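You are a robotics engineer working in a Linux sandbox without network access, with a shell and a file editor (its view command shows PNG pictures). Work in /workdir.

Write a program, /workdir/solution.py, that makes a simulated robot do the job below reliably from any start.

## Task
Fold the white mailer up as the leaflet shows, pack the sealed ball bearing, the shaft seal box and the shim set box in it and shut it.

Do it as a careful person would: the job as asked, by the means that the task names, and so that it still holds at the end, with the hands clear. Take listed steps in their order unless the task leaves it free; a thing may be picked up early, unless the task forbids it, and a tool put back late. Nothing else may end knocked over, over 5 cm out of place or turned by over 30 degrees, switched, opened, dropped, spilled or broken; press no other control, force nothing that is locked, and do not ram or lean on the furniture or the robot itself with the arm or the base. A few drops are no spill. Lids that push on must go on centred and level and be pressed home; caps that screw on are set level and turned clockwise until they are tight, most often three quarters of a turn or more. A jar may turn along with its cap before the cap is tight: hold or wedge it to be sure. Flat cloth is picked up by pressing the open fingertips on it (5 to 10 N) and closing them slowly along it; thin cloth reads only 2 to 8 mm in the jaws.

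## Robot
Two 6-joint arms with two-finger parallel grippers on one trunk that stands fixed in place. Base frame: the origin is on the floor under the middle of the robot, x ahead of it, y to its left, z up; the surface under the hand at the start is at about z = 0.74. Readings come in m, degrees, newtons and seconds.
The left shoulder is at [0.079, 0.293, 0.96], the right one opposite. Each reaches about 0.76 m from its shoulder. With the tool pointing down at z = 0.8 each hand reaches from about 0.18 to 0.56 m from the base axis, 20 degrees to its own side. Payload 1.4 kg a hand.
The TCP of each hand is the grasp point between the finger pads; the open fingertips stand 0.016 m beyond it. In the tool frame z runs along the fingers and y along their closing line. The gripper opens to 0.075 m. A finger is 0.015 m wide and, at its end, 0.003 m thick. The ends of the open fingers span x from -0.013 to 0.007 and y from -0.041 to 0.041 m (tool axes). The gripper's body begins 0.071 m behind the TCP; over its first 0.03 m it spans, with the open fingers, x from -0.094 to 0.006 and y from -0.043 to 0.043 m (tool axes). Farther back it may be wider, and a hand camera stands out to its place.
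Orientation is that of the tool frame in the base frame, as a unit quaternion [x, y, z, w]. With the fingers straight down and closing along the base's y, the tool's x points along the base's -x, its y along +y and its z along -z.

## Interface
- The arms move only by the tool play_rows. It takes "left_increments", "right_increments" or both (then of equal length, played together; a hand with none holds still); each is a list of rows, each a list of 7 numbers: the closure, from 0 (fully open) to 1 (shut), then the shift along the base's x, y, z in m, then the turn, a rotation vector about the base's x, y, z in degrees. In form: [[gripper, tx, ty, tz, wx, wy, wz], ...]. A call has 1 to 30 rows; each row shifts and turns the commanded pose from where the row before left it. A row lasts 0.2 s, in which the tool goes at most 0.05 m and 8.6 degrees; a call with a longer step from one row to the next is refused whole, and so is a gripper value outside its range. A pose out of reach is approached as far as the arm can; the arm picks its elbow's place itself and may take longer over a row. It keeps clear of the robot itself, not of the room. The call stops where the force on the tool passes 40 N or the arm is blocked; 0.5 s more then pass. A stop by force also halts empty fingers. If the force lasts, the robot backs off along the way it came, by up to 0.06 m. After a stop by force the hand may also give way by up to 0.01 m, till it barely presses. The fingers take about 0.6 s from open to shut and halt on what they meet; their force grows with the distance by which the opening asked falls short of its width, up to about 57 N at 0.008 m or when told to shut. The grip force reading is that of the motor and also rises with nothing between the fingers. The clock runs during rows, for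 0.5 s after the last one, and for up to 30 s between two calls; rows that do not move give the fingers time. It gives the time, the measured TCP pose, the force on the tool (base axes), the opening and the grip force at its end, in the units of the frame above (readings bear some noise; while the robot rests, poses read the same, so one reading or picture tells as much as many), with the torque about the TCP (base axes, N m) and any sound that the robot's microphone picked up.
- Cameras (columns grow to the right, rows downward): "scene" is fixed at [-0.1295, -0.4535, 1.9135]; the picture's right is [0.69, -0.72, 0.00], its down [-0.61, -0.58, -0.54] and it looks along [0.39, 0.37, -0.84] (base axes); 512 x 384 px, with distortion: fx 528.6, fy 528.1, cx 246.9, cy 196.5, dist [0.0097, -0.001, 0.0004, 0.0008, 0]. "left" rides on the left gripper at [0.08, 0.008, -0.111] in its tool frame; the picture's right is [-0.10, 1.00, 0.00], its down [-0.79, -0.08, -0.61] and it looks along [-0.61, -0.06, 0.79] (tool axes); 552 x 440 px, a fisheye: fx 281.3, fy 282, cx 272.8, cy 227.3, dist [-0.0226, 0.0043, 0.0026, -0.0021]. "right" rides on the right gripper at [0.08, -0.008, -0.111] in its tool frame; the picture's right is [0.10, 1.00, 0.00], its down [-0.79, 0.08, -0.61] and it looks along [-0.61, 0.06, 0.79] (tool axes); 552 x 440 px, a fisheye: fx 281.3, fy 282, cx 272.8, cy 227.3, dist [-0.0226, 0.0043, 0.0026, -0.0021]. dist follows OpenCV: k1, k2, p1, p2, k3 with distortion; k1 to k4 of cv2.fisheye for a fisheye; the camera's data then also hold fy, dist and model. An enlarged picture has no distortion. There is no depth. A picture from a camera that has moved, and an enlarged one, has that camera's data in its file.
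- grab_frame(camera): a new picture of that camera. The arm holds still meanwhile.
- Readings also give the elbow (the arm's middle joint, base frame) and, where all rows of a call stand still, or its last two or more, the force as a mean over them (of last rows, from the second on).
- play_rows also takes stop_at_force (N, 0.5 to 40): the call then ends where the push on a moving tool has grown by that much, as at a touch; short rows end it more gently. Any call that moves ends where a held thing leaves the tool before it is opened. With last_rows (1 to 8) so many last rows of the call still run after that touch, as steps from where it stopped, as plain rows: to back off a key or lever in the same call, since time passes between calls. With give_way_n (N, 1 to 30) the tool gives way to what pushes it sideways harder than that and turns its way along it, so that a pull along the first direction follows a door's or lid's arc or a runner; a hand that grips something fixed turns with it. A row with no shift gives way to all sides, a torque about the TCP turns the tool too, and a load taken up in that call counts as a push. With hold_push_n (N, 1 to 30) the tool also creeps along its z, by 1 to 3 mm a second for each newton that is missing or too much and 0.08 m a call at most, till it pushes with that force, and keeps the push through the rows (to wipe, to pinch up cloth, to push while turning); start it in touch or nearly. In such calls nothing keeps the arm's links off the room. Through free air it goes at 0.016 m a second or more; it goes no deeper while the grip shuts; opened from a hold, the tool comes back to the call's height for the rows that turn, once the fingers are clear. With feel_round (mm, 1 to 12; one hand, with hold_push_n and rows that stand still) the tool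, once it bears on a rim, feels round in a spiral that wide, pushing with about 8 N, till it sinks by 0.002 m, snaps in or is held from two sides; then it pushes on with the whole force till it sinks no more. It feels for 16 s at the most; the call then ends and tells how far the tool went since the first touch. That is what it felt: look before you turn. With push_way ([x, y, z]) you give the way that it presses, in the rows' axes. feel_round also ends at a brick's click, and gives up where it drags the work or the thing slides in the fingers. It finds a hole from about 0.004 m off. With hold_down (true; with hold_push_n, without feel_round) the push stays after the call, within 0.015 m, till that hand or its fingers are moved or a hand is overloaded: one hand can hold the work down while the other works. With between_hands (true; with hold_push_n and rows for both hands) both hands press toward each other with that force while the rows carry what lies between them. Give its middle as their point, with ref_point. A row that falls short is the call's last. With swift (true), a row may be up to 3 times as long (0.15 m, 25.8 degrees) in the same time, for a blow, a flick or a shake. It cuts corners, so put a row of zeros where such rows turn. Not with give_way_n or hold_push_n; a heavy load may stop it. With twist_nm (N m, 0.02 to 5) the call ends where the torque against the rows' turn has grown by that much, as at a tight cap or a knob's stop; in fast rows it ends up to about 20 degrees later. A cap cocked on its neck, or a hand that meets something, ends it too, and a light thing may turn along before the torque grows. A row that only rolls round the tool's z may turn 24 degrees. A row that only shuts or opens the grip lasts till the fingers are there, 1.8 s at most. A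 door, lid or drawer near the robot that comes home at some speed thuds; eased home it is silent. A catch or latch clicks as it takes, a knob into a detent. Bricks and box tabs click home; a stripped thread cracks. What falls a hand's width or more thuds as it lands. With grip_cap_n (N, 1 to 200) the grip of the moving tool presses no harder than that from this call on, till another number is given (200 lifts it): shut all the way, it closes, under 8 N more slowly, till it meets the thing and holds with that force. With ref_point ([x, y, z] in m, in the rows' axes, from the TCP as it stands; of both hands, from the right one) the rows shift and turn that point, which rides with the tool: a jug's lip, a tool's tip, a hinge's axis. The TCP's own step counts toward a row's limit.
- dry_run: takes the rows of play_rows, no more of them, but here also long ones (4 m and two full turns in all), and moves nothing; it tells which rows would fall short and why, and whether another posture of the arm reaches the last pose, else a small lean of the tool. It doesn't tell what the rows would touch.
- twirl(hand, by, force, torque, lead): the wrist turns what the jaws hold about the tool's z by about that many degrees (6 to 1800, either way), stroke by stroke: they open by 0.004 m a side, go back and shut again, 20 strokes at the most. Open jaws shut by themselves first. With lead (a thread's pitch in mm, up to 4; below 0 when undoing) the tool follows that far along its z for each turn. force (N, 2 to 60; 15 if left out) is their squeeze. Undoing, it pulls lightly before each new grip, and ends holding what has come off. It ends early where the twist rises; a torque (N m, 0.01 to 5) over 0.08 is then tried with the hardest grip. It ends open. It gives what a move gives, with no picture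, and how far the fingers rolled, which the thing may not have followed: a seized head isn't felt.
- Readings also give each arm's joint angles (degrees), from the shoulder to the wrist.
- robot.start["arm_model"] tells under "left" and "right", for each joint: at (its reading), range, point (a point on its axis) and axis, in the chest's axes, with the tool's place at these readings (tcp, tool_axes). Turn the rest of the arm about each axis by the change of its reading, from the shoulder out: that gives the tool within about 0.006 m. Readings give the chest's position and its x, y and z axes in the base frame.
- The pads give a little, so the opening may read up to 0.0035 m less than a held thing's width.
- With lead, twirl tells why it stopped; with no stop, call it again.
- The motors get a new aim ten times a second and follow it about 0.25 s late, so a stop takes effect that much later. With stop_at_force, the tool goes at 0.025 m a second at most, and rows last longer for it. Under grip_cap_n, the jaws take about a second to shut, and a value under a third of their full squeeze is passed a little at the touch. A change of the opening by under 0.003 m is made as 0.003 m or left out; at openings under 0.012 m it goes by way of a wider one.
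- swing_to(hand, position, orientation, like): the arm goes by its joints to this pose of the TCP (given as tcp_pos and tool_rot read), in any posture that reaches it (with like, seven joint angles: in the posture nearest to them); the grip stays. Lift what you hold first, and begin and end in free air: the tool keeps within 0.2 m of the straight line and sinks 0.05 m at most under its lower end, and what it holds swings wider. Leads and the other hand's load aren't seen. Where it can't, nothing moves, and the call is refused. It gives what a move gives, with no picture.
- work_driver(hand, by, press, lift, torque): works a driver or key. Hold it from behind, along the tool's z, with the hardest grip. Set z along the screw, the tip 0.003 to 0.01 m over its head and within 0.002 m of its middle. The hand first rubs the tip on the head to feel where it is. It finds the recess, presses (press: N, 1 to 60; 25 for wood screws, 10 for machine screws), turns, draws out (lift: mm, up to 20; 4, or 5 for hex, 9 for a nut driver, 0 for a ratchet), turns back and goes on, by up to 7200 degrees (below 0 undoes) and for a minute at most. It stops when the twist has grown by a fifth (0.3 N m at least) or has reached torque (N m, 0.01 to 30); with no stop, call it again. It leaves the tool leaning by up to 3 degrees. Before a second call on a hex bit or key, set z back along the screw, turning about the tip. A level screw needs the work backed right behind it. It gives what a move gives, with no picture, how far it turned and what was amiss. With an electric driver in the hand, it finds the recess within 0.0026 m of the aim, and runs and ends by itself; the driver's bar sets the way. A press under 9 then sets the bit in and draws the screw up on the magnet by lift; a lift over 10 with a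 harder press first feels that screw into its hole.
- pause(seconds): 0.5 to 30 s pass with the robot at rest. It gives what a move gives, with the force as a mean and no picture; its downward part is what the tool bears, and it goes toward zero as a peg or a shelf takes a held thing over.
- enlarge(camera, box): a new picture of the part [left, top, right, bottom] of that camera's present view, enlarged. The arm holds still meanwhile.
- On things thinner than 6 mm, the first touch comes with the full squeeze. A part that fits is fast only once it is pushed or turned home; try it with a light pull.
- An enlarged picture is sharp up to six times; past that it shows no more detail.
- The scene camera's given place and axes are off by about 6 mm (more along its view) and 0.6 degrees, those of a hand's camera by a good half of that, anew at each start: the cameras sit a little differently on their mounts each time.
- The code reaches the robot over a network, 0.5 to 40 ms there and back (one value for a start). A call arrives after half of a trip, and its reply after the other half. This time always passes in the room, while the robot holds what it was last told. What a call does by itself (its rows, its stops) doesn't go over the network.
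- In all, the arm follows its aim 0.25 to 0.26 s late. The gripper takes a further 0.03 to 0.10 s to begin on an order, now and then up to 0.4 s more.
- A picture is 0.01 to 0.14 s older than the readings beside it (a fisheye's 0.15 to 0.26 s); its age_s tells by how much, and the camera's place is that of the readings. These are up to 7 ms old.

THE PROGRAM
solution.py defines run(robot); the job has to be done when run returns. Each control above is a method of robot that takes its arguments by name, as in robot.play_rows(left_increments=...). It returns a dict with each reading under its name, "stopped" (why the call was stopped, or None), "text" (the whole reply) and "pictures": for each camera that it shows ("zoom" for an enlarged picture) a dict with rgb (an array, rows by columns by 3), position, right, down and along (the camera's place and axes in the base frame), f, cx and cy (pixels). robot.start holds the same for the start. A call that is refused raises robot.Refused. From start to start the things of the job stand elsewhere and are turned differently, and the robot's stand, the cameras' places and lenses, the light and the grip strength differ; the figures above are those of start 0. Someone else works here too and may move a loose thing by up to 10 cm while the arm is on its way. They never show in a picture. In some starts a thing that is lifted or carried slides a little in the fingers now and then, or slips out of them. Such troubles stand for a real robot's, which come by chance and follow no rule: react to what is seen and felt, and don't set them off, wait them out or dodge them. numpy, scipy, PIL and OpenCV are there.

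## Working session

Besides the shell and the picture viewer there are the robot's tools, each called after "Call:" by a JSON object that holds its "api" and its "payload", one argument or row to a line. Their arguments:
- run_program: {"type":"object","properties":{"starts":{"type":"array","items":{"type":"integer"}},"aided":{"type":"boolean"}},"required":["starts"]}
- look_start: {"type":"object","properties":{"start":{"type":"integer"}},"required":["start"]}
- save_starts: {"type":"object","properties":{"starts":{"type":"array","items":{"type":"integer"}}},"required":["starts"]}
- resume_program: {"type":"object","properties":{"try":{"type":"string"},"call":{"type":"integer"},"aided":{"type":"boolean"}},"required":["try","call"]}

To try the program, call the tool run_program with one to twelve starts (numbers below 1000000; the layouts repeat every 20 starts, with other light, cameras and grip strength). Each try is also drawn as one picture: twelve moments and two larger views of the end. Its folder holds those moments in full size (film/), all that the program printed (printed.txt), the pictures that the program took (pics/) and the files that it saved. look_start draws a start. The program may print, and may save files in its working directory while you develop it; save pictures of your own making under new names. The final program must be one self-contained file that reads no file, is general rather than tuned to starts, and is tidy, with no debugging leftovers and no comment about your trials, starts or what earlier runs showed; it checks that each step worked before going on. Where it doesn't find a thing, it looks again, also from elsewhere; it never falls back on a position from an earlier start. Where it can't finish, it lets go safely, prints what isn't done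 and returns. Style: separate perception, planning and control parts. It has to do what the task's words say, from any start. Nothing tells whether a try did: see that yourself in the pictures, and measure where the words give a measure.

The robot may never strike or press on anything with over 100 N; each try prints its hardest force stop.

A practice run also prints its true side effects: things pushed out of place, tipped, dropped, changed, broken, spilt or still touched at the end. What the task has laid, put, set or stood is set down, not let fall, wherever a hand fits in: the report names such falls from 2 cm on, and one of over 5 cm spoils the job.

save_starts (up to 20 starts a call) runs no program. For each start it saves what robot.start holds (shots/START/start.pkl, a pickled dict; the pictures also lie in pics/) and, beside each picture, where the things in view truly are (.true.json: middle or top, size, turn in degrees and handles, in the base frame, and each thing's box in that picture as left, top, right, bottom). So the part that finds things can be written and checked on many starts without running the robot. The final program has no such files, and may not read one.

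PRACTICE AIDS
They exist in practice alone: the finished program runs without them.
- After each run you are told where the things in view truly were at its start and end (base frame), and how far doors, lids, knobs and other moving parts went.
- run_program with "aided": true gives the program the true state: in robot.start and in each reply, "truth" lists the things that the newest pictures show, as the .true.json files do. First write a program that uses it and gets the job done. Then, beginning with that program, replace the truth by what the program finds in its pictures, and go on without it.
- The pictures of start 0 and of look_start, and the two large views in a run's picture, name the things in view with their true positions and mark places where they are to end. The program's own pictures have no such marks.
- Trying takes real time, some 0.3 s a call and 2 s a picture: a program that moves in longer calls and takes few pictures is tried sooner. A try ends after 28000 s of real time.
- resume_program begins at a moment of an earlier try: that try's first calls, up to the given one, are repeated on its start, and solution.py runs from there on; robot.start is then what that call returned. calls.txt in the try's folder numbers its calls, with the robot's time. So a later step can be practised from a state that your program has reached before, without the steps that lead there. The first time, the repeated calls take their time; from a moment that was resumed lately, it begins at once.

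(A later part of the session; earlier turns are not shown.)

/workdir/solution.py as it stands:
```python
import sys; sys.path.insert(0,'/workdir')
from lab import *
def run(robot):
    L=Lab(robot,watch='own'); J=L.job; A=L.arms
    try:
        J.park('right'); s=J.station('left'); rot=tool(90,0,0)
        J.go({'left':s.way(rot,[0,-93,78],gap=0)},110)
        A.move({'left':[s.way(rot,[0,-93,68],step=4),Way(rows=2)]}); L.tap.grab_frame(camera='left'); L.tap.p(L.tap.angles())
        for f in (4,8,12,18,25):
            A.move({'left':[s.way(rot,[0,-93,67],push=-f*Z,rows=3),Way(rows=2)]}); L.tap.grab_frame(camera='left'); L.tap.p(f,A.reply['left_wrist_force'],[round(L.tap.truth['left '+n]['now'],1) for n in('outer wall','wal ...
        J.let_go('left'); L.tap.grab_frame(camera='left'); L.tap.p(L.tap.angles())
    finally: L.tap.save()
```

```bash
cd /workdir && cat src/d_arms.py src/e_eyes.py
```

```text
# ======================================================================================
# Control
# ======================================================================================


class Trouble(Exception):
    """A step that did not work and cannot be mended."""


class Arm:
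    """What one arm is asked to do, and the corrections that make it do so."""

    def __init__(self, hand, start):
        self.hand = hand
        self.chain = Chain(start["arm_model"][hand], np.array(start["chest position"]))
        self.errors = Errors(self.chain)
        self.gap = OPEN
        self.lost = False
        self.restart(start)

    def restart(self, reply):
        """Takes up the arm where it stands."""
        self.q = read_joints(reply, self.hand)
        self.command = read_pose(reply, self.hand)
        self.side = np.zeros(6)
        self.trim = np.zeros(6)
        self.load = NO_LOAD
        self.trail = []

    def true_pose(self, q):
        return self.errors.true_pose(q, self.chain.sag(q, self.load))

    def joints_for(self, goal, near, load=NO_LOAD):
        return self.errors.joints_for(goal, near, self.chain.sag(near, load))

    def give(self, load):
        """How far a load would move the free hand."""
        jac = self.chain.jacobian(self.q)[1]
        return jac[:3] @ (jac.T @ load * (1 / STIFFNESS + FLEX))

    def step_to(self, q, load):
        """The commands that bring the joints to q against their friction, with a load on the tool."""
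        side = np.clip(self.side + (q - self.q) / np.radians(0.15), -1, 1)
        self.trim = self.trim * (1 - abs(side - self.side) / 3)
        self.q, self.load, self.side = q, load, side
        weight, work = self.chain.torques(q, load)
        aim = q + (FRICTION + GEAR_FRICTION * abs(weight - work)) * side - DROOP * weight + self.trim + work / STIFFNESS
        goal = self.chain.forward(np.clip(aim, self.chain.limits[:, 0] + 0.01, self.chain.limits[:, 1] - 0.01))
        distance, angle = apart(self.command, goal)
        count = int(max(distance / 0.048, angle / 8.4)) + 1
        start, rows = self.command, []
        for i in range(count):
            aim = blend(start, goal, (i + 1) / count)
            turn = np.degrees(log_rot(aim[:3, :3] @ self.command[:3, :3].T))
            rows.append([np.clip(1 - self.gap / OPEN, 0, 1), *(aim[:3, 3] - self.command[:3, 3]), *turn])
            self.command = aim
            self.trail.append((aim, q, load, self.gap))
        return rows

    def rows_for(self, ways):
        rows = []
        for way in ways:
            start, q, gap, load = self.true_pose(self.q), self.q, self.gap, self.load
            goal = start if way.pose is None else way.pose
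            new_gap = gap if way.gap is None else way.gap
            new_load = load if way.load is None else way.load
            distance, angle = apart(start, goal)
            count = int(np.ceil(max(distance / (way.step * MM), angle / 6.5, way.rows, 1) - 0.05))
            if way.free:
                end = self.joints_for(goal, self.seed_for(goal))[0]
                count = max(count, int(np.ceil(abs(end - q).max() / np.radians(6.5))))
            for i in range(1, count + 1):
                t = i / count
                self.gap = gap + (new_gap - gap) * t
                share = load + (new_load - load) * t
                if way.free:
                    self.trim = self.trim * (1 - t)
                    joints = q + (end - q) * t
                else:
                    joints = self.joints_for(blend(start, goal, t), self.q, share)[0]
                rows += self.step_to(joints, share)
        return rows

    def seed_for(self, goal):
        """The posture from which the goal is reached best."""
        seeds = [np.r_[self.chain.home[:5], roll] for roll in np.radians([-80, 0, 80])]
        return min((self.chain.solve(goal, seed) for seed in seeds), key=lambda found: round(found[1], 4))[0]


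class Arms:
    """Moves both arms along paths of true poses."""

    def __init__(self, robot):
        self.robot = robot
        self.reply = robot.start
        self.heard = ""
        self.arm = {hand: Arm(hand, robot.start) for hand in HANDS}

    def where(self, hand):
        return self.arm[hand].true_pose(read_joints(self.reply, hand))

    def aim(self, hand):
        return self.arm[hand].true_pose(self.arm[hand].q)

    def opening(self, hand):
        return self.reply[hand + "_gripper_width"] / MM

    def slipped(self):
        return "left the tool" in (self.reply["stopped"] or "")

    def move(self, paths, **options):
        """Plays a list of ways for each hand, both at once."""
        return self.play({hand: self.arm[hand].rows_for(ways) for hand, ways in paths.items()}, **options)

    def play(self, rows, **options):
        count = max(len(part) for part in rows.values())
        trails = {hand: self.arm[hand].trail[-len(part):] for hand, part in rows.items()}
        for hand, part in rows.items():
            self.arm[hand].trail = []
            part += [[part[-1][0], 0, 0, 0, 0, 0, 0]] * (count - len(part))
        for first in range(0, count, 30):
            chunk = {hand + "_increments": [[float(x) for x in row] for row in part[first:first + 30]]
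                     for hand, part in rows.items()}
            self.reply = self.robot.play_rows(**chunk, **options)
            self.heard += str(self.reply.get("sound") or "")
            short = re.search(r"out of reach.*?row (\d+)", self.reply["text"])
            if not short and not self.reply["stopped"]:
                continue
            for hand, trail in trails.items():
                arm = self.arm[hand]
                arm.lost = True
                if short:
                    arm.command, arm.q, arm.load, arm.gap = trail[min(first + int(short[1]), len(trail)) - 1]
                else:
                    arm.restart(self.reply)
            return False
        return True

    def follow(self, hand, ways, chunk=3, hold=0, stray=np.inf):
        """Plays a path against creases in short calls, and holds its end for some seconds.

        While the hand lags, the planned load is scaled up and the aim runs ahead; far behind, the path waits."""
        effort, lead, ahead = 1.0, 0.0, Z
        places = [apply(p, np.array(TIP) * MM) for p in [self.aim(hand)] + [way.pose for way in ways]]
        legs = []
        for way, step in zip(ways, np.diff(places, axis=0)):
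            ahead = unit(step) if np.linalg.norm(step) > 0.5 * MM else ahead
            legs.append((way, ahead))
        parts = [legs[i:i + chunk] for i in range(0, len(legs), chunk)]
        for part in parts + [[(ways[-1]._replace(rows=7), ahead)]] * round(hold / 2):
            for _ in range(4):
                aims = [way._replace(pose=pose(place=lead * MM * ahead) @ way.pose, load=way.load * effort) for way, ahead in part]
                if not self.move({hand: aims}) and not self.slipped():
                    return False
                way, ahead = part[-1]
                miss = apply(way.pose - self.where(hand), np.array(TIP) * MM) / MM
                lag = miss @ ahead
                if -miss @ unit(way.load[:3] + 1e-6 * Z) > stray:
                    return False
                swing = 0.3 * self.arm[hand].give(way.load) @ ahead / MM
                gain = 0.6 * lag / (swing ** 2 + 3 ** 2)
                effort = np.clip(effort + gain * 0.3 * swing, 0.5, 2.2)
                lead = np.clip(lead + gain * 3 ** 2, -10, 12)
                part = [(way._replace(rows=2), ahead)]
                if lag < 9:
                    break
            else:
                return False
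        return True

    def resume(self, hand):
        """Makes the command of a free hand known again after a call was cut short."""
        arm = self.arm[hand]
        if not arm.lost:
            return
        standing = self.reply
        self.reply = self.robot.swing_to(hand=hand, position=standing[hand + "_tcp_pos"],
                                         orientation=standing[hand + "_tool_rot"], like=standing[hand + "_joint angles"])
        arm.restart(standing)
        arm.lost = False

    def settle(self, *hands, within=1.5):
        """Trims the joints of free hands till they stand where they are meant to."""
        for _ in range(3):
            rows = {}
            for hand in hands:
                arm = self.arm[hand]
                if np.linalg.norm(apply(self.where(hand) - self.aim(hand), np.array(TIP) * MM)) < within * MM:
                    continue
                miss = arm.q - read_joints(self.reply, hand)
                off = abs(miss) >= np.radians(0.17)
                pulling = np.sign(miss) * arm.side > 0.99
                arm.trim = arm.trim + np.where(off, miss * np.where(pulling, 0.9, 0.3), 0)
                arm.side = np.where(off, np.sign(miss), arm.side)
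                rows[hand] = arm.step_to(arm.q, arm.load) + arm.step_to(arm.q, arm.load)
            if not rows:
                return
            self.play(rows)

    def wait(self, seconds):
        self.reply = self.robot.pause(seconds=seconds)




class Eyes:
    """What is known of the mailer, kept up to date with the hand cameras."""

    def __init__(self, arms):
        self.arms = arms
        self.white = {}
        self.frame = None
        self.angles = {name: 0.0 for name in PANELS if name != "floor"}
        self.sightings = []
        self.tips = {hand: ([], []) for hand in HANDS}
        self.lens = {}

    def view(self, hand):
        """A new picture, placed where the camera truly is."""
        picture = self.arms.robot.grab_frame(camera=hand)["pictures"][hand]
        arm, q = self.arms.arm[hand], read_joints(self.arms.reply, hand)
        self.white.setdefault(hand, white_of(picture))
        mount = inverse(arm.chain.forward(q)) @ camera_pose(picture)
        self.lens[hand] = View(picture, mount, self.white[hand])
        return self.lens[hand].placed(arm.true_pose(q) @ mount @ arm.errors.camera)

    def sight_blank(self, hand):
        """Notes where a camera sees the flat blank and its own fingertips."""
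        view, arm, q = self.view(hand), self.arms.arm[hand], read_joints(self.arms.reply, hand)
        for found, near in zip(self.tips[hand], self.lens[hand].project(APEXES)):
            found.append(find_tip(view, near))
        guess, share = find_blank(view, TABLE)
        best = max((fit([view], frame, {}, {}, (0.01, 0.01), (20, 4), (30, 20, 14, 9, 5, 3, 2))
                    for frame in (guess, self.frame) if frame is not None), key=lambda found: found.matched)
        if best.matched > 90 and best.spread[3:6].max() < 2.5:
            blank = inverse(best.views[0].place) @ best.frame
            self.sightings.append(Sighting(hand, q, arm.chain.sag(q), self.lens[hand].place, blank))
            self.frame = view.place @ blank if self.frame is None else self.frame

    def calibrate(self):
        """Corrects both arms by the sightings so far, and tells whether these agree."""
        tips = {hand: (self.lens[hand], [np.median([p for p in found if p is not None] or [[np.nan] * 2], 0)
                                         for found in self.tips[hand]]) for hand in HANDS}
        chains = {hand: arm.chain for hand, arm in self.arms.arm.items()}
        errors, self.frame, scatter = calibrate(chains, self.sightings, tips, self.frame)
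        for hand in HANDS:
            self.arms.arm[hand].errors = errors[hand]
        return scatter < 2 and all(sum(s.hand == hand for s in self.sightings) >= 5 for hand in HANDS)

    def look(self, expect, hands=HANDS):
        """Updates the mailer's pose and angles from new pictures, and tells whether they showed it.

        expect holds the angles that the last step should have left; each is checked against all others."""
        views = [self.view(hand) for hand in hands]
        angles = {**self.angles, **expect}
        sprung = [name for name, angle in angles.items() if angle not in (0, 90)]
        doubts = {**dict.fromkeys(sprung, 3), **dict.fromkeys(expect, 8)}
        found = fit(views, self.frame, angles, doubts)
        for name in expect:
            choices = [found.angles[name], *range(-90, 170, 3)]
            scores = [support(found, name, angle) for angle in choices]
            if max(scores) > 1.2 * scores[0] + 5:
                found = fit(views, found.frame, {**found.angles, name: choices[np.argmax(scores)]}, doubts)
        self.last = found
        if found.matched < 60 or found.spread[:2].max() > 2.5:
            return False
        self.frame, self.angles = found.frame, found.angles
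        return True
```

```bash
cd /workdir && cat src/f_job.py exp.py lab.py
```

```text
PARK = {hand: Station(np.eye(4), hand).pose(tool(30, 10), [330, -240, 960]) for hand in HANDS}
SLANT = tool(90, 30)
SET_TIME = 6
NIP = 15


class Job:
    """The steps of the job."""

    def __init__(self, arms, eyes):
        self.arms = arms
        self.eyes = eyes

    def station(self, hand):
        return Station(self.eyes.frame, hand)

    def route(self, hand, way, height=105):
        """The ways up from where the hand is, across above that height (mm) and down to a pose."""
        level = TABLE + height * MM
        up, over = self.arms.aim(hand).copy(), way.pose.copy()
        for p in (up, over):
            p[2, 3] += max(0, level - apply(p, np.array(TIP) * MM)[2])
        ease = [Way(pose(place=[0, 0, min(rest, over[2, 3] - way.pose[2, 3])]) @ way.pose, step=step)
                for rest, step in ((0.025, 25), (0.008, 10), (0, 4))]
        return [Way(up, load=NO_LOAD), Way(over, gap=way.gap, free=True, step=40), *ease, Way(rows=2)]

    def go(self, ways, height=105):
        """Brings free hands to the ends of these ways."""
        self.arms.move({hand: self.route(hand, way, height) for hand, way in ways.items()})
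        self.arms.settle(*ways)

    def park(self, *hands):
        self.arms.move({hand: self.route(hand, Way(PARK[hand])) for hand in hands})
        for hand in hands:
            self.arms.resume(hand)

    def hold(self, hand, u, v, rot=SLANT, force=18, brace=0 * Z, other=None, height=105):
        """Presses the card down with one hand, while the other goes to its own start."""
        above, press = self.station(hand).hold(u, v, rot, force, brace)
        self.go({hand: above, **({OTHER[hand]: other} if other else {})}, height)
        self.arms.move({hand: press})

    def let_go(self, *hands):
        lifted = {hand: pose(place=[0, 0, 0.015]) @ self.arms.aim(hand) for hand in hands}
        self.arms.move({hand: [Way(load=NO_LOAD, rows=3), Way(lifted[hand], step=8)] for hand in hands})

    def pry(self, hand, plan):
        """Pries a flat panel up. A finger that has lost the edge shoots ahead, and tries again."""
        beside, bear, rise, off = plan
        for _ in range(4):
            self.arms.move({hand: bear})
            if self.arms.follow(hand, rise, stray=12):
                return self.arms.move({hand: off})
            self.arms.move({hand: [Way(pose(place=[0, 0, 0.02]) @ self.arms.aim(hand), load=NO_LOAD, rows=3)]})
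            self.go({hand: beside}, 30)
        raise Trouble("a panel would not lift")

    def survey(self):
        """Finds the blank, and looks at it from several sides to learn the arms' errors."""
        for rot, place in SURVEY:
            shift = pose(place=[0, 0 if self.eyes.frame is None else 0.6 * self.eyes.frame[1, 3], 0])
            self.arms.move({hand: [Way(Station(shift, hand).pose(rot, place), gap=OPEN, free=True, step=40), Way(rows=3)]
                            for hand in HANDS})
            for hand in HANDS:
                self.arms.resume(hand)
                self.eyes.sight_blank(hand)
        if self.eyes.frame is None or not self.eyes.calibrate():
            raise Trouble("the blank was not seen well enough")

    def inspect(self, expect={}):
        """Looks at the mailer with both hands."""
        self.arms.move({hand: self.route(hand, self.station(hand).way(*VANTAGE, gap=OPEN)) for hand in HANDS})
        for hand in HANDS:
            self.arms.resume(hand)
        if not self.eyes.look(expect):
            raise Trouble("the mailer was lost from sight")

    def raise_wing(self):
        pry, under, over, away = self.station("right").wing_lift()
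        self.hold("left", 185, -60, tool(90, 38, 10), 17, 2.5 * V, pry[0], 60)
        self.pry("right", pry)
        self.arms.move({"right": under})
        self.arms.follow("right", over)
        self.arms.move({"right": away})
        self.let_go("left")
        self.inspect({"right lid wing": 52})

    def fold_back_wall(self):
        hand = "right"
        reach, over, back, away = self.station(hand).back_fold(self.eyes.angles["right lid wing"])
        self.hold("left", -18, -45, tool(90, 30, 10), other=reach[0], height=60)
        self.arms.move({hand: reach[1:]})
        self.arms.settle(hand)
        self.arms.move({hand: [Way(gap=0, rows=3)]})
        self.arms.follow(hand, over, hold=SET_TIME)
        self.arms.move({hand: back})
        self.arms.move({hand: away})
        self.let_go("left")
        self.inspect({"back wall": 77, "lid": -60, "right lid wing": 42, "left back ear": -10, "right back ear": -10})

    def drag(self, goal, u=-10, v=140):
        """Slides the blank to a pose under a fingertip of each hand."""
        start, rot = self.eyes.frame, tool(-20, 0, 0)
        holds = {hand: self.station(hand).hold(u, -v, rot, 5) for hand in HANDS}
        self.go({hand: holds[hand][0] for hand in HANDS})
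        self.arms.move({hand: holds[hand][1] for hand in HANDS})
        distance, angle = apart(start, goal)
        shares = spaced(0, 1, 1 / max(3, distance / 0.012, angle / 3))
        self.arms.move({hand: slide(hand, [blend(start, goal, t) for t in (0, *shares)], u, -v, rot, 5) for hand in HANDS})
        self.let_go(*HANDS)
        self.eyes.frame = goal
        self.inspect()

    def start_front_wall(self, hand="right"):
        above, stand, nip, roll, off = self.station(hand).front_start()
        self.park(OTHER[hand])
        self.go({hand: above}, 60)
        self.arms.move({hand: stand})
        self.arms.move({hand: nip}, grip_cap_n=NIP)
        self.arms.move({hand: roll})
        self.arms.move({hand: off})
        self.inspect({"front wall": 19})

    def fold_front_wall(self, hand="right"):
        under, over, away = self.station(hand).front_lift()
        self.hold(OTHER[hand], 20, -50, tool(90, 36), 23, -1.5 * U, under[0], 60)
        self.arms.move({hand: under[1:]}, grip_cap_n=200)
        self.arms.follow(hand, over, hold=SET_TIME)
        self.arms.move({hand: away})
        self.let_go(OTHER[hand])
        self.inspect({"front wall": 85, "left front ear": -10, "right front ear": -10})

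    def fold_ears(self, hand):
        self.hold(OTHER[hand], 0, -195, tool(-10), 10)
        for wall in ("front", "back"):
            angles = self.eyes.angles
            reach, pinch, over, away = self.station(hand).ear_twist(wall, angles[wall + " wall"], angles[f"{hand} {wall} ear"])
            self.go({hand: reach[0]}, 85)
            self.arms.move({hand: reach[1:]})
            self.arms.move({hand: [pinch]})
            self.arms.follow(hand, over, 8, 2)
            self.arms.move({hand: away})
        self.let_go(OTHER[hand])
        self.inspect({f"{hand} {wall} ear": 85 for wall in ("front", "back")})

    def roll_side(self, hand):
        other, angles = OTHER[hand], self.eyes.angles
        pry, under, rise, sink, home = self.station(hand).side_roll()
        self.hold(other, 0, -45, SLANT, 20, 2.5 * V, pry[0])
        self.pry(hand, pry)
        self.arms.move({hand: under})
        self.arms.follow(hand, rise)
        self.let_go(other)
        reach, draw, away = self.station(other).steady(angles["back wall"], angles[other + " back ear"])
        first = angles[other + " outer wall"] < 45
        if first:
            self.go({other: reach[0]}, 85)
            self.arms.move({other: reach[1:] + draw})
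        self.arms.follow(hand, sink)
        self.arms.move({hand: home})
        self.arms.move({hand: [Way(gap=0, rows=4)]})
        self.arms.move({hand: [Way(rows=4)]}, grip_cap_n=8)
        self.arms.move({hand: [Way(load=np.r_[-14 * Z, 0 * Z], rows=5), Way(rows=2)]})
        self.arms.move({hand: [Way(load=NO_LOAD, rows=3), Way(gap=30, rows=4)]})
        up = pose(place=[0, 0, 0.07]) @ self.arms.aim(hand)
        self.arms.move({hand: [Way(up)], **({other: away} if first else {})}, grip_cap_n=200)
        self.inspect({f"{hand} {part}": 90 for part in ("outer wall", "wall top", "inner wall")})
from lab import *
def stages(L):
    J=L.job
    return ([] if L.tap.sim else [('survey',J.survey),('drag0',lambda:J.drag(pose(place=[.325,0,.74])))])+[('wing',J.raise_wing),('back',J.fold_back_wall),('drag',lambda:J.drag(pose(place=[.372,0,.74]))),('nip',J.start_front_wall),('front',J.fold_front_wall),
            ('earsR',J.fold_ears,'right'),('earsL',J.fold_ears,'left'),('rollL',J.roll_side,'left'),('rollR',J.roll_side,'right')]
UPTO='rollR'; WATCH=None
OK=dict(nip=lambda a:a['front wall']>12,wing=lambda a:a['right lid wing']>35,back=lambda a:a['back wall']>65,front=lambda a:a['front wall']>65,
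        earsR=lambda a:min(a['right front ear'],a['right back ear'])>60,earsL=lambda a:min(a['left front ear'],a['left back ear'])>60,
        rollL=lambda a:a['left inner wall']>75 and a['left wall top']>75,rollR=lambda a:a['right inner wall']>75)
def run(robot):
    L=Lab(robot,watch=WATCH)
    try:
        for n,f,*a in stages(L):
            if n.startswith('roll'): L.watch='own'
            L.stage(n,f,*a)
            if n==UPTO or (n==L.done[-1] and not OK.get(n,lambda a:True)({k:t.get("now") for k,t in L.tap.truth.items()})): break
    except Trouble as e: L.tap.p('TROUBLE',e)
    finally: L.tap.save()
ITEMS=[('sealed ball bearing',(.477,.334),0),('shaft seal box',(.584,-.193),-78),('shim set box',(.5,-.31),17)]
if __name__=='__main__':
    import sim,argparse
    p=argparse.ArgumentParser(); p.add_argument('first'); p.add_argument('last',nargs='?'); p.add_argument('-q',action='store_true'); p.add_argument('-v',default='-35,30'); a=p.parse_args()
    S=sim.Sim(pose=(.325,0,0),items=ITEMS); S.view=eval(a.v); L=Lab(S); L.draw=not a.q; L.quiet=a.q; st=stages(L); names=[s[0] for s in st]; i=names.index(a.first); j=names.index(a.last or a.first)
    if i:
        c,d=pickle.load(open(f'/workdir/ck/sim_{names[i-1]}.pkl','rb')); S.load(d); L.restore(c); L.eyes.look(); L.tap.angles(L.shown)
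    try:
        for n,f,*k in st[i:j+1]:
            L.stage(n,f,*k)
            if not OK.get(n,lambda a:True)(L.eyes.angles): break
    finally: L.tap.save()
"""dev harness: loads src/ parts, adds truth-based eyes, logging, checkpoints"""
import sys,glob,pickle,os,time,copy,inspect
sys.path.insert(0,'/workdir')
for _f in sorted(glob.glob('/workdir/src/[a-z]_*.py')): exec(compile(open(_f).read(),_f,'exec'),globals())
import dev
np.set_printoptions(precision=0,suppress=True,linewidth=170,floatmode='fixed')
AB=lambda n:''.join(w[0] for w in n.split()).upper()
class Tap:
    """wraps the robot: counts calls, logs notes and pictures"""
    def __init__(s,robot,out=None):
        s.robot=robot; s.Refused=robot.Refused; s.start=dict(robot.start); s.n=0; s.log=[]; s.truth={}; s.sim=bool(robot.start.get('sim')); s.tag=''; s.last=s.start; s.probe=None
        s.f=out or (sys.stdout if s.sim else open('log.txt','w')); s.resumed=s.start['time']>1 and not s.sim; s.seen={}; s.looks=[]
        s.upd(s.start)
    def p(s,*a): print(*a,file=s.f,flush=True)
    def upd(s,r):
        for t in r.get('truth') or []:
            n=t['name'].replace('white mailer ','').replace('tuck flap','tuck'); s.truth[n]=t
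    def __getattr__(s,name):
        if name.startswith('__'): raise AttributeError(name)
        def call(**k):
            r=getattr(s.robot,name)(**k); s.n+=1; s.upd(r); lite={a:b for a,b in r.items() if a not in('pictures','truth')}
            if name in('grab_frame','enlarge'): s.log.append(('pic',k['camera'],dict(list(r['pictures'].values())[0]),r.get('truth'),s.last,s.tag))
            elif name!='dry_run':
                s.last=lite; s.log.append(('move',lite,name,s.tag,k,s.probe() if s.probe else None))
                note=[x for x in r['text'].split('\n') if x and not x.startswith(('left_','right_','chest','time')) and 'allow a turn' not in x and 'stops so far' not in x]
                if note or r['stopped']: s.p('  NOTE',s.n,str(note)[:200],[(a,b) for a,b in r.items() if not a.startswith(('left','right','chest','time','text','stopped','pictures','truth'))])
            return r
        return call
    def angles(s,before=None):
        if 'white mailer' not in s.truth: return ''
        t=s.truth['white mailer']; now={AB(n):round(x['now']) for n,x in sorted(s.truth.items()) if 'now' in x}
        now['box']=f"{t['centre'][0]*1e3:.0f},{t['centre'][1]*1e3:.0f},{t['centre'][2]*1e3-741:.0f},y{(t['yaw']+270)%360-180:.0f},t{t['tilt']:.0f}"
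        for n in ('sealed ball bearing','shaft seal box','shim set box'):
            if n in s.truth:
                p=apply(inverse(dev.box_frame(s.truth)),s.truth[n]['centre'])/MM
                if abs(p[0])<70 and abs(p[1])<100: now[n.split()[1]]=f"{p[0]:.0f},{p[1]:.0f},{p[2]:.0f}"
        old=before if before is not None else {}
        ch={k:v for k,v in now.items() if (v!=old.get(k) if isinstance(v,str) else abs(v-old.get(k,0))>1.5)}; old.update(ch)
        return ' '.join(f'{k}={v}' for k,v in ch.items())
    def save(s):
        if s.sim:
            ims=[]
            for l in s.log:
                if l[0]=='pic' and l[2]['rgb'] is not None: im=l[2]['rgb'].copy(); cv2.putText(im,l[5],(4,16),0,.5,(255,255,0),1); ims.append(im)
            if ims: dev.montage(ims[::max(1,-(-len(ims)//12))][-12:],4,'/workdir/tmp/a.png',.85)
        else: pickle.dump((s.start,s.log),open('log.pkl','wb')); pickle.dump(s.looks,open('looks.pkl','wb'))
_jf=Arm.joints_for; WORST={}
def _jf2(s,*a):
    q,m=_jf(s,*a)
    if m>1.5e-3 and m>WORST.get(s.hand,(0,))[0]: WORST[s.hand]=(round(float(m),3),np.degrees(q).round().astype(int).tolist())
    return q,m
Arm.joints_for=_jf2
class TruthEyes:
    def __init__(s,tap): s.tap=tap; s.read()
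    def read(s):
        s.frame=dev.box_frame(s.tap.truth); s.angles={n:s.tap.truth.get(n,{}).get('now',0.) for n in PANELS if n!='floor'}
        s.items={n:pose(rot_z(t['yaw']),t['centre']) for n,t in s.tap.truth.items() if n in('sealed ball bearing','shaft seal box','shim set box')}
    def look(s,*a,**k):
        s.tap.upd(dict(truth=s.tap.robot.truth(),time=0)); s.read(); return True
class Lab:
    """runs stages of the Job with per-call logging"""
    def __init__(s,robot,watch=None,out=None):
        s.tap=Tap(robot,out); s.arms=Arms(s.tap); s.done=[]; s.shown={}; s.watch=watch; s.draw=False; s.quiet=False; s.name=''
        s.no=0 if s.tap.sim else int(os.getcwd().split('start')[-1].split('_')[0])
        if s.tap.sim: FLEX[:]=0; DROOP[:]=0; robot.arms=s.arms
        s.eyes=TruthEyes(s.tap) if s.tap.sim else Eyes(s.arms); s.job=Job(s.arms,s.eyes)
        if s.tap.resumed:
            c=pickle.load(open(s.nearest(s.tap.start),'rb')); s.restore(c); s.tap.upd(s.tap.start)
        s.tap.probe=lambda:{h:{k:copy.deepcopy(v) for k,v in s.arms.arm[h].__dict__.items() if k not in('chain','trail','errors')} for h in HANDS}
        play=s.arms.play; look=s.eyes.look
        def logged(rows,**k):
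            ok=play(rows,**k); fr=[f for f in inspect.stack(0) if f.filename.endswith(('_job.py','exp.py','solution.py'))]
            if not any(f.function=='settle' for f in inspect.stack(0)[:3]): s.see(f'{fr[0].function}:{fr[0].lineno}'+''.join(f" x{f.frame.f_locals['effort']:.1f}{f.frame.f_locals['lead']:+.0f}" for f in inspect.stack(0) if f.function=='follow') if fr else '',list(rows),fr[0].function if fr else '')
            return ok
        def looked(*a,**k):
            t=time.process_time(); before=(s.eyes.frame,dict(s.eyes.angles),a,k); ok=look(*a,**k); f=s.eyes.last; T=s.tap.truth
            s.tap.looks.append((s.tap.n,before,[v.place for v in f.views],{h:s.arms.arm[h].errors for h in HANDS},dict(s.eyes.white)))
            d=inverse(dev.box_frame(T))@f.frame if 'white mailer' in T else np.eye(4)
            s.tap.p(f'  LOOK[{s.tap.n}] {ok} m{f.matched} sp{f.spread[:2].max():.1f} at {f.frame[0,3]*1e3:.0f},{f.frame[1,3]*1e3:.0f},y{heading(f.frame):.0f} off {d[0,3]*1e3:.0f},{d[1,3]*1e3:.0f},y{heading(d):.1f}',' '.join(f"{AB(n)}={x:.0f}/{T.get(n,{}).get('now',0):.0f}" for n,x in f.angles.items() if abs(x-T.get(n,{}).get('now',0))>3 or (a and n in a[0])),f'{time.process_time()-t:.1f}s')
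            return ok
        s.arms.play=logged
        if not s.tap.sim: s.eyes.look=looked
    def key(s,r): return '%.1f_%d'%(r['time'],abs(round(1e3*(r['left_tcp_pos'][0]+3*r['right_tcp_pos'][1]))))
    def nearest(s,r):
        t,k=map(float,s.key(r).split('_')); far=lambda f:(lambda a:abs(float(a[1])-t)*10+abs(float(a[2])-k))(os.path.basename(f)[:-4].split('_'))
        return min(glob.glob(f'/workdir/ck/{s.no}_*_*.pkl'),key=lambda f:(round(far(f)/3),-os.path.getmtime(f)))
    def state(s): return dict(arms={h:{k:v for k,v in s.arms.arm[h].__dict__.items() if k!='chain'} for h in HANDS},done=list(s.done),truth=s.tap.truth,n=s.tap.n,reply=s.tap.last,eyes={} if s.tap.sim else {k:v for k,v in s.eyes.__dict__.items() if k not in('arms','look','last','lens','views')},job={k:v for k,v in s.job.__dict__.items() if k not in('arms','eyes')})
    def restore(s,c):
        for h in HANDS: s.arms.arm[h].__dict__.update(c['arms'][h])
        s.done=c['done']; s.tap.truth=c['truth']; s.tap.n=s.tap.start['n0']=c['n']; s.arms.reply=c['reply']; s.eyes.__dict__.update(c.get('eyes',{})); s.job.__dict__.update(c.get('job',{}))
    def see(s,tag,hands,fn):
        s.tap.tag=tag; a=s.arms; t=lambda P:apply(inverse(s.eyes.frame)@P,np.array(TIP)*MM)/MM; moving=fn in('go','park','let_go','hold','inspect','survey')
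        if s.eyes.frame is None or (fn in('survey','inspect','let_go','park') and not WORST and not s.tap.sim): return
        if s.tap.sim:
            s.tap.upd(dict(truth=s.tap.robot.truth(),time=0))
            if s.draw and not moving: s.tap.grab_frame(camera='scene')
        elif s.watch and not moving: s.tap.grab_frame(camera={'other':OTHER[hands[0]],'own':hands[0]}.get(s.watch,s.watch))
        rep=s.tap.robot.report() if s.tap.sim else ''; i=lambda v:','.join(f'{x:.0f}' for x in v+.001)
        line=f"[{s.tap.n}] {tag.split(':')[-1] if not moving else fn} "+' '.join(f"{h[0]}({i(t(a.where(h)))}) e({i(t(a.where(h))-t(a.aim(h)))}) w{a.opening(h):.0f}" for h in hands)+' '+s.tap.angles(s.shown)+' '+rep+(f' REACH {WORST}' if WORST else '')
        if not s.quiet or WORST or 'WARN' in rep: s.tap.p(line)
        WORST.clear()
    def stage(s,name,fn,*a):
        if name in s.done: return
        s.tap.p('--',name); fn(*a); s.done.append(name); s.tap.tag=name+' end'; s.tap.sim and s.eyes.look(); os.makedirs('/workdir/ck',exist_ok=True)
        if not s.tap.sim:
            s.arms.wait(.5); pickle.dump(s.state(),open(f"/workdir/ck/{s.no}_{s.key(s.arms.reply)}.pkl",'wb'))
        else: pickle.dump((s.state(),s.tap.robot.snap()),open(f'/workdir/ck/sim_{name}.pkl','wb'))
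        s.tap.p(f'== {name} done: call {s.tap.n} t={s.arms.reply["time"]:.0f}',s.tap.angles())
```

```bash
cd /workdir && cat src/b_sight.py; cat pics.py tmp/x8.py tmp/f1.py tmp/f2.py
```

```text
# ======================================================================================
# Perception
# ======================================================================================


def camera_pose(picture):
    return pose(nearest_rotation(np.column_stack([picture[k] for k in ("right", "down", "along")])), picture["position"])


def white_of(picture):
    """The colour that white card has in a camera."""
    low = picture["rgb"].min(2)
    return np.median(picture["rgb"][low >= np.percentile(low, 90)], 0).astype(np.float32)


def read_at(image, pixels):
    flat = pixels.reshape(len(pixels), -1, 2).astype(np.float32)
    return cv2.remap(image, flat, None, cv2.INTER_LINEAR).reshape(pixels.shape[:-1])


class View:
    """A hand camera's picture, sorted into card, table and the brown of cut edges."""

    def __init__(self, picture, place, white):
        self.place = place
        self.focal = np.array([picture["f"], picture.get("fy", picture["f"])])
        self.centre = np.array([picture["cx"], picture["cy"]])
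        self.fisheye = picture["dist"] if picture.get("model") == "fisheye" else None
        self.colour = cv2.GaussianBlur(picture["rgb"].astype(np.float32), (0, 0), 0.7) / white
        red, green, blue = self.colour.transpose(2, 0, 1)
        high, low = self.colour.max(2), self.colour.min(2)
        self.light = (red + blue) / 2
        self.table = ((green - red > 0.07 * (green + red) + 0.01) & (green > blue)).astype(np.float32)
        self.card = ((high - low < 0.14 * high) & (low > 0.42)).astype(np.float32) * (1 - self.table)
        self.brown = cv2.morphologyEx(np.maximum(red - blue, 0) * (red > green), cv2.MORPH_TOPHAT, np.ones((13, 13)))
        self.near_brown = cv2.dilate((self.brown > 0.09).astype(np.float32), np.ones((5, 5)))

    def placed(self, place):
        view = copy.copy(self)
        view.place = place
        return view

    def project(self, points):
        """The pixels of points in the base frame."""
        x = apply(inverse(self.place), points)
        if self.fisheye is None:
            return x[..., :2] / np.maximum(x[..., 2:], 1e-3) * self.focal + self.centre
        radius = np.linalg.norm(x[..., :2], axis=-1, keepdims=True) + 1e-12
        angle = np.minimum(np.arctan2(radius, x[..., 2:]), 1.5)
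        bent = angle * np.polyval([*self.fisheye[::-1], 1], angle ** 2)
        return x[..., :2] / radius * bent * self.focal + self.centre

    def from_above(self, image, xs, ys, z):
        """An image laid out on a level plane, with a row for each x and a column for each y."""
        grid = np.stack([*np.meshgrid(xs, ys, indexing="ij"), np.full((len(xs), len(ys)), z)], -1)
        return cv2.remap(image, self.project(grid).astype(np.float32), None, cv2.INTER_LINEAR)


class Outline:
    """Points along the edges of all panels, and which of them a camera sees."""

    NAMES = list(PANELS)
    CORNER = np.array([-140.0, -245.0])

    def __init__(self):
        self.labels = np.full((900, 980), 255, np.uint8)
        for index, panel in enumerate(PANELS.values()):
            cv2.fillPoly(self.labels, [((np.array(panel.outline) - self.CORNER)[:, ::-1] * 32).astype(np.int32)], index, shift=4)
        samples = [sample for index in range(len(PANELS)) for sample in self.along(index)]
        self.panel, self.point, self.normal, self.cut = map(np.array, zip(*samples))

    def label(self, uv):
        cells = np.clip(np.nan_to_num((uv - self.CORNER) * 2 + 0.5), 0, np.array(self.labels.shape) - 1).astype(int)
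        return self.labels[cells[..., 0], cells[..., 1]]

    def along(self, index):
        name = self.NAMES[index]
        corners = np.array(PANELS[name].outline)
        joined = [i for i, other in enumerate(self.NAMES) if name == PANELS[other].parent or other == PANELS[name].parent]
        sense = np.sign(cv2.contourArea(corners.astype(np.float32), True))
        for a, b in zip(corners, np.roll(corners, -1, 0)):
            count, normal = int(np.linalg.norm(b - a) / 4), unit([b[1] - a[1], a[0] - b[0]]) * sense
            for t in (np.arange(count) + 0.5) / count:
                u, v = point = a + t * (b - a)
                if abs(v) < 228 or not 17 < abs(u) < 47:
                    yield index, np.r_[point, CARD / 2] * MM, np.r_[normal, 0], self.label(point + normal) not in joined

    def poses(self, frame, angles):
        found = {None: frame}
        for name, panel in PANELS.items():
            found[name] = found[panel.parent] @ hinge_pose(name, angles.get(name, 0))
        return np.array([found[name] for name in PANELS])

    def depth(self, poses, eye, points):
        """Where the lines from the eye to these points (at 1) first meet a panel."""
        nearest = np.full(len(points), np.inf)
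        for index, place in enumerate(poses):
            start, rays = apply(inverse(place), eye) / MM, (points - eye) @ place[:3, :3] / MM
            t = (CARD * (start[2] > CARD / 2) - start[2]) / (rays[:, 2] + 1e-12)
            hit = (t > 0) & (self.label(start[:2] + t[:, None] * rays[:, :2]) == index)
            nearest = np.where(hit, np.minimum(nearest, t), nearest)
        return nearest

    def seen(self, view, frame, angles):
        """The visible cut edges and rims against the table, with their pixels and the way out of the panel."""
        poses, eye = self.poses(frame, angles), view.place[:3, 3]
        rots = poses[self.panel, :3, :3]
        middle = np.einsum("nij,nj->ni", rots, self.point) + poses[self.panel, :3, 3]
        normal, up = np.einsum("nij,nj->ni", rots, self.normal), rots[:, :, 2]
        rays = middle - eye
        pixel = np.linalg.norm(rays, axis=1) / view.focal[0]
        rays /= np.linalg.norm(rays, axis=1, keepdims=True)
        side = np.cross(rays, np.cross(normal, up))
        length = np.linalg.norm(side, axis=1)
        side *= (np.sign((side * normal).sum(1)) / (length + 1e-9))[:, None]
        cut = self.cut & ((rays * normal).sum(1) < 0) & (CARD * MM * abs((side * up).sum(1)) > 1.3 * pixel)
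        rise = np.where(cut, 0, -np.sign((rays * up).sum(1)) * CARD / 2 * MM)
        place, out = middle + rise[:, None] * up, np.maximum(3.5 * pixel, 3 * MM)[:, None] * side
        inside, outside, face = np.split(self.depth(poses, eye, np.vstack([place - out, place + out, middle + MM * normal])), 3)
        rim = np.isinf(outside) & (abs(inside - 1) < 0.08) & ((side * normal).sum(1) > 0.25)
        pixels = view.project(place)
        keep = np.where(cut, face > 0.99, rim) & (length > 0.35)
        keep &= ((pixels > 5) & (pixels < np.array(view.light.shape[::-1]) - 6)).all(1)
        along = view.project(place + MM * np.cross(normal, up)) - pixels
        way = along[:, ::-1] * [1, -1] / (np.linalg.norm(along, axis=1, keepdims=True) + 1e-9)
        way *= np.sign(((view.project(place + out) - pixels) * way).sum(1))[:, None]
        local = self.point + rise[:, None] * [0, 0, 1]
        return Edges(*(part[keep] for part in (self.panel, local, cut, pixels, way)))


Edges = namedtuple("Edges", "panel point cut pixels way")
Fit = namedtuple("Fit", "frame angles views spread matched")
OUTLINE = Outline()


def match(view, edges, reach):
    """How far (pixels) along its way the picture has each edge, and whether it has it at all."""
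    steps = np.arange(-reach - 3, reach + 3.1, 0.5)
    pixels = edges.pixels[:, None] + edges.way[:, None] * steps[:, None]
    beside = 1.5 * edges.way[:, None, ::-1] * [1, -1]
    light, card, table = (read_at(image, pixels) for image in (view.light, view.card, view.table))
    brown = sum(read_at(view.brown, pixels + k * beside) for k in (-1, 0, 1)) / 3
    rims = (light[:, 4:-8] - light[:, 8:-4]) * (card[:, :-12] > 0.5) * (table[:, 12:] > 0.5)
    cuts = (brown[:, 4:-8] + brown[:, 6:-6] + brown[:, 8:-4]) / 2
    answer, steps = np.where(edges.cut[:, None], cuts, rims), steps[6:-6]
    best = np.argmax(answer * (1 - 0.5 * abs(steps) / reach), 1)
    near = abs(steps - steps[best, None]) <= 2.5
    peak = (answer * near).max(1)
    weight = np.maximum(answer - 0.6 * peak[:, None], 0) * near + 1e-12
    return weight @ steps / weight.sum(1), (peak > 0.09) & (abs(steps[best]) < reach)


def agreement(view, frame, angles):
    """For each panel, the number of its edge points that the picture bears out, less those that it denies."""
    edges = OUTLINE.seen(view, frame, angles)
    if not len(edges.panel):
        return np.zeros(len(PANELS))
    inside, outside = edges.pixels - 3 * edges.way, edges.pixels + 3 * edges.way
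    rims = read_at(view.card, inside) * read_at(view.table, outside) - read_at(view.table, inside)
    brown = read_at(view.near_brown, edges.pixels)
    cuts = brown - 0.7 * (1 - brown) * (read_at(view.card, edges.pixels) + read_at(view.table, edges.pixels))
    return np.bincount(edges.panel, np.where(edges.cut, cuts, rims), len(PANELS))


def fit(views, frame, angles, doubts, loose=(20, 6), slack=(1.5, 0.3), reaches=(14, 9, 5, 3, 2)):
    """Fits the mailer's pose and fold angles to pictures.

    doubts says by how many degrees some angles may be off; loose, how far (mm, degrees) the mailer may have slid;
    slack, how far each camera may be from its known place."""
    names = list(doubts)
    prior = 1 / np.r_[loose[0], loose, list(doubts.values()), np.tile(np.repeat(slack, 3), len(views))] ** 2

    def state(x, index=None):
        own = np.zeros(6) if index is None else x[3 + len(names):].reshape(-1, 6)[index]
        return (frame @ pose(rot_z(x[2]), [*x[:2] * MM, 0]) @ pose(exp_rot(np.radians(own[3:])), own[:3] * MM),
                {**angles, **{name: angles.get(name, 0) + change for name, change in zip(names, x[3:])}})

    def offsets(x, index, edges):
        poses = OUTLINE.poses(*state(x, index))[edges.panel]
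        places = np.einsum("nij,nj->ni", poses[:, :3, :3], edges.point) + poses[:, :3, 3]
        return ((views[index].project(places) - edges.pixels) * edges.way).sum(1)

    x, information, matched = np.zeros(len(prior)), np.diag(prior), 0
    for reach in reaches:
        parts = []
        for index, view in enumerate(views):
            edges = OUTLINE.seen(view, *state(x, index))
            if len(edges.panel) >= 10:
                slopes = [offsets(x + 0.01 * step, index, edges) / 0.01 for step in np.eye(len(x))]
                parts.append((*match(view, edges, reach), np.column_stack(slopes)))
        if not parts:
            break
        shift, found, slopes = map(np.concatenate, zip(*parts))
        move = np.zeros(len(x))
        for width in (1, 0.5, 0.25, 0.25):
            weight = 0.3 * found / (1 + ((slopes @ move - shift) / (width * reach)) ** 2) ** 2
            information = slopes.T @ (slopes * weight[:, None]) + np.diag(prior)
            move = np.linalg.solve(information, slopes.T @ (weight * shift) - prior * x)
        x, matched = x + move, int((found & (abs(slopes @ move - shift) < 1)).sum())
    frame_found, angles_found = state(x)
    aligned = [view.placed(frame_found @ inverse(state(x, index)[0]) @ view.place) for index, view in enumerate(views)]
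    return Fit(frame_found, angles_found, aligned, np.sqrt(np.diag(np.linalg.inv(information))), matched)


def find_blank(view, height):
    """The pose of the flat blank that agrees best with a picture, and how well it does."""
    cell = 4
    xs, ys = np.arange(-200, 1000, cell) * MM, np.arange(-750, 750, cell) * MM
    ground = view.from_above(view.card - view.table, xs, ys, height)
    span = np.arange(-330, 331, cell)
    grid, best = np.stack(np.meshgrid(span, span, indexing="ij"), -1), (-1, None)
    for yaw in range(-90, 91, 3):
        shape = (OUTLINE.label(grid @ rot_z(yaw)[:2, :2]) < 255).astype(np.float32)
        shape = cv2.morphologyEx(shape, cv2.MORPH_CLOSE, np.ones((3, 3)))
        pattern = 2.5 * shape - 1.5 * cv2.dilate(shape, np.ones((13, 13)))
        scores = cv2.matchTemplate(ground, pattern.astype(np.float32), cv2.TM_CCORR) / abs(pattern).sum()
        row, column = np.unravel_index(scores.argmax(), scores.shape)
        if scores.max() > best[0]:
            best = scores.max(), pose(rot_z(yaw), [xs[row] + 330 * MM, ys[column] + 330 * MM, height])
    return best[::-1]


def find_tip(view, near):
    """The pixel of a dark fingertip's apex against an even, lighter ground, or None."""
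    left, top = np.round(near).astype(int) - [16, 16]
    patch = cv2.resize(view.colour[top:top + 36, left:left + 33, 1], None, fx=4, fy=4, interpolation=cv2.INTER_CUBIC)
    ground, finger = np.percentile(patch[:24], 20), np.percentile(patch, 2)
    labels = cv2.connectedComponents((patch < (ground + finger) / 2).astype(np.uint8))[1]
    if ground < 1.5 * finger or not labels[-1].any():
        return None
    rows, columns = np.nonzero(labels == np.bincount(labels[-1][labels[-1] > 0]).argmax())
    apex = np.array([columns[rows < rows.min() + 12].mean(), rows.min() - 0.5])
    above = patch[max(rows.min() - 24, 0):max(rows.min() - 8, 1), max(int(apex[0]) - 24, 0):int(apex[0]) + 24]
    slim = np.ptp(columns[rows < rows.min() + 24]) < 48
    return (apex - 1.5) / 4 + [left, top] if slim and rows.min() > 8 and abs(above / ground - 1).max() < 0.25 else None


Sighting = namedtuple("Sighting", "hand q sag mount blank")
APEXES = np.array([(7, -39.3, 16), (7, 39.3, 16)]) * MM


def calibrate(chains, sightings, tips, frame):
    """The errors of both arms and the blank's pose that explain the pictures of the blank and of the fingertips.

    tips holds for each hand a view placed in the tool's frame and the pixels of its two apexes."""
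    def state(x):
        errors = {hand: Errors(chains[hand], part * Errors.DOUBT) for hand, part in zip(HANDS, np.split(x[3:], 2))}
        return errors, pose(rot_z(heading(frame) + 5 * x[2]), [*frame[:2, 3] + 30 * MM * x[:2], TABLE])

    def misses(x):
        errors, blank = state(x)
        found = [x]
        for s in sightings:
            felt = errors[s.hand].true_pose(s.q, s.sag)
            seen = blank @ inverse(s.mount @ errors[s.hand].camera @ s.blank)
            found += [apply(felt - seen, np.array(TIP) * MM) / MM, log_rot(felt[:3, :3] @ seen[:3, :3].T) / np.radians(0.2)]
        for hand, (view, pixels) in tips.items():
            apexes = apply(view.place @ inverse(view.place @ errors[hand].camera), APEXES)
            found.append(np.nan_to_num(view.project(apexes) - pixels).ravel() / 0.6)
        return np.concatenate(found)

    first = least_squares(misses, np.zeros(3 + 2 * len(Errors.DOUBT)), max_nfev=6)
    best = least_squares(misses, first.x, loss="soft_l1", f_scale=2, max_nfev=6)
    return *state(best.x), np.sqrt(np.mean(best.fun[len(best.x):] ** 2))


def carried_by(name):
    """Which panels move when this one folds."""
    def hangs(other):
        return other is not None and (other == name or hangs(PANELS[other].parent))
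    return np.array([hangs(other) for other in PANELS])


def support(found, name, angle):
    """The number of edge points that speak for a panel standing at an angle."""
    return sum(agreement(view, found.frame, {**found.angles, name: angle})[carried_by(name)].sum() for view in found.views)
"""python3 pics.py run call,call,... [cols] [scale] [crop]: montage of the pictures at these call numbers"""
import sys,glob,pickle,dev,cv2
run=sorted(glob.glob(f'/workdir/runs/{sys.argv[1].strip("-")}*'))[-1]; st,log=pickle.load(open(run+'/log.pkl','rb')); n0=st.get('n0',0); ims=[]
for i in sys.argv[2].split(','):
    k=int(i)-1-n0
    while log[k][0]!='pic': k+=1
    im=log[k][2]['rgb'].copy()
    if len(sys.argv)>5: x0,y0,x1,y1=map(int,sys.argv[5].split(',')); im=im[y0:y1,x0:x1].copy()
    cv2.putText(im,f'{k+1+n0} {log[k][1][0]}',(4,18),0,.6,(255,255,0),2); ims.append(im)
dev.montage(ims,int(sys.argv[3]) if len(sys.argv)>3 else 3,'/workdir/tmp/a.png',float(sys.argv[4]) if len(sys.argv)>4 else 1)
import sys; sys.path.insert(0,'/workdir')
from lab import *
def run(robot):
    L=Lab(robot,watch='own'); J=L.job; A=L.arms
    try:
        J.park('right'); s=J.station('left'); rot=tool(90,0,0)
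        J.go({'left':s.way(rot,[0,-93,78],gap=0)},110)
        A.move({'left':[s.way(rot,[0,-93,68],step=4),Way(rows=2)]}); L.tap.grab_frame(camera='left'); L.tap.p(L.tap.angles())
        for f in (4,8,12,18,25):
            A.move({'left':[s.way(rot,[0,-93,67],push=-f*Z,rows=3),Way(rows=2)]}); L.tap.grab_frame(camera='left'); L.tap.p(f,A.reply['left_wrist_force'],[round(L.tap.truth['left '+n]['now'],1) for n in('outer wall','wall top','inner wall')])
        J.let_go('left'); L.tap.grab_frame(camera='left'); L.tap.p(L.tap.angles())
    finally: L.tap.save()
import sys; sys.path.insert(0,'/workdir')
from lab import *
np.set_printoptions(precision=1)
st,log=pickle.load(open(glob.glob(f'/workdir/runs/{sys.argv[1]}*')[0]+'/log.pkl','rb')); n0=st.get('n0',0); h=sys.argv[2]
for i,l in enumerate(log):
    n=n0+i+1
    if l[0]=='move' and int(sys.argv[3])<=n<=int(sys.argv[4]):
        r=l[1]; p=l[5][h]; P=read_pose(r,h)
        print(n,'F',np.array(r[h+'_wrist_force']),'T',np.array(r[h+'_wrist_torque']).round(2).tolist(),'g',r[h+'_grasp_force'],'w',r[h+'_gripper_width'],'cmd-read',(p['command']-P)[:3,3]/MM,'dq',np.degrees(p['q']-read_joints(r,h)),'load',p['load'][:3])
import sys; sys.path.insert(0,'/workdir')
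from lab import *
st,log=pickle.load(open(glob.glob(f'/workdir/runs/{sys.argv[1]}*')[0]+'/log.pkl','rb')); n0=st.get('n0',0); h=sys.argv[2]
for i,l in enumerate(log):
    n=n0+i+1
    if l[0]=='pic' and int(sys.argv[3])<=n<=int(sys.argv[4]) and l[3]:
        T={t['name'].replace('white mailer ',''):t for t in l[3]}; a=[T.get(f'{h} {k}',{}).get('now',np.nan) for k in('outer wall','wall top','inner wall','front ear','back ear')]+[T.get(k,{}).get('now',np.nan) for k in('front wall','back wall')]
        print(n,a,'total %.1f'%sum(a[:3]),'w',l[4][h+'_gripper_width'],'g',l[4][h+'_grasp_force'],'F',l[4][h+'_wrist_force'])
```

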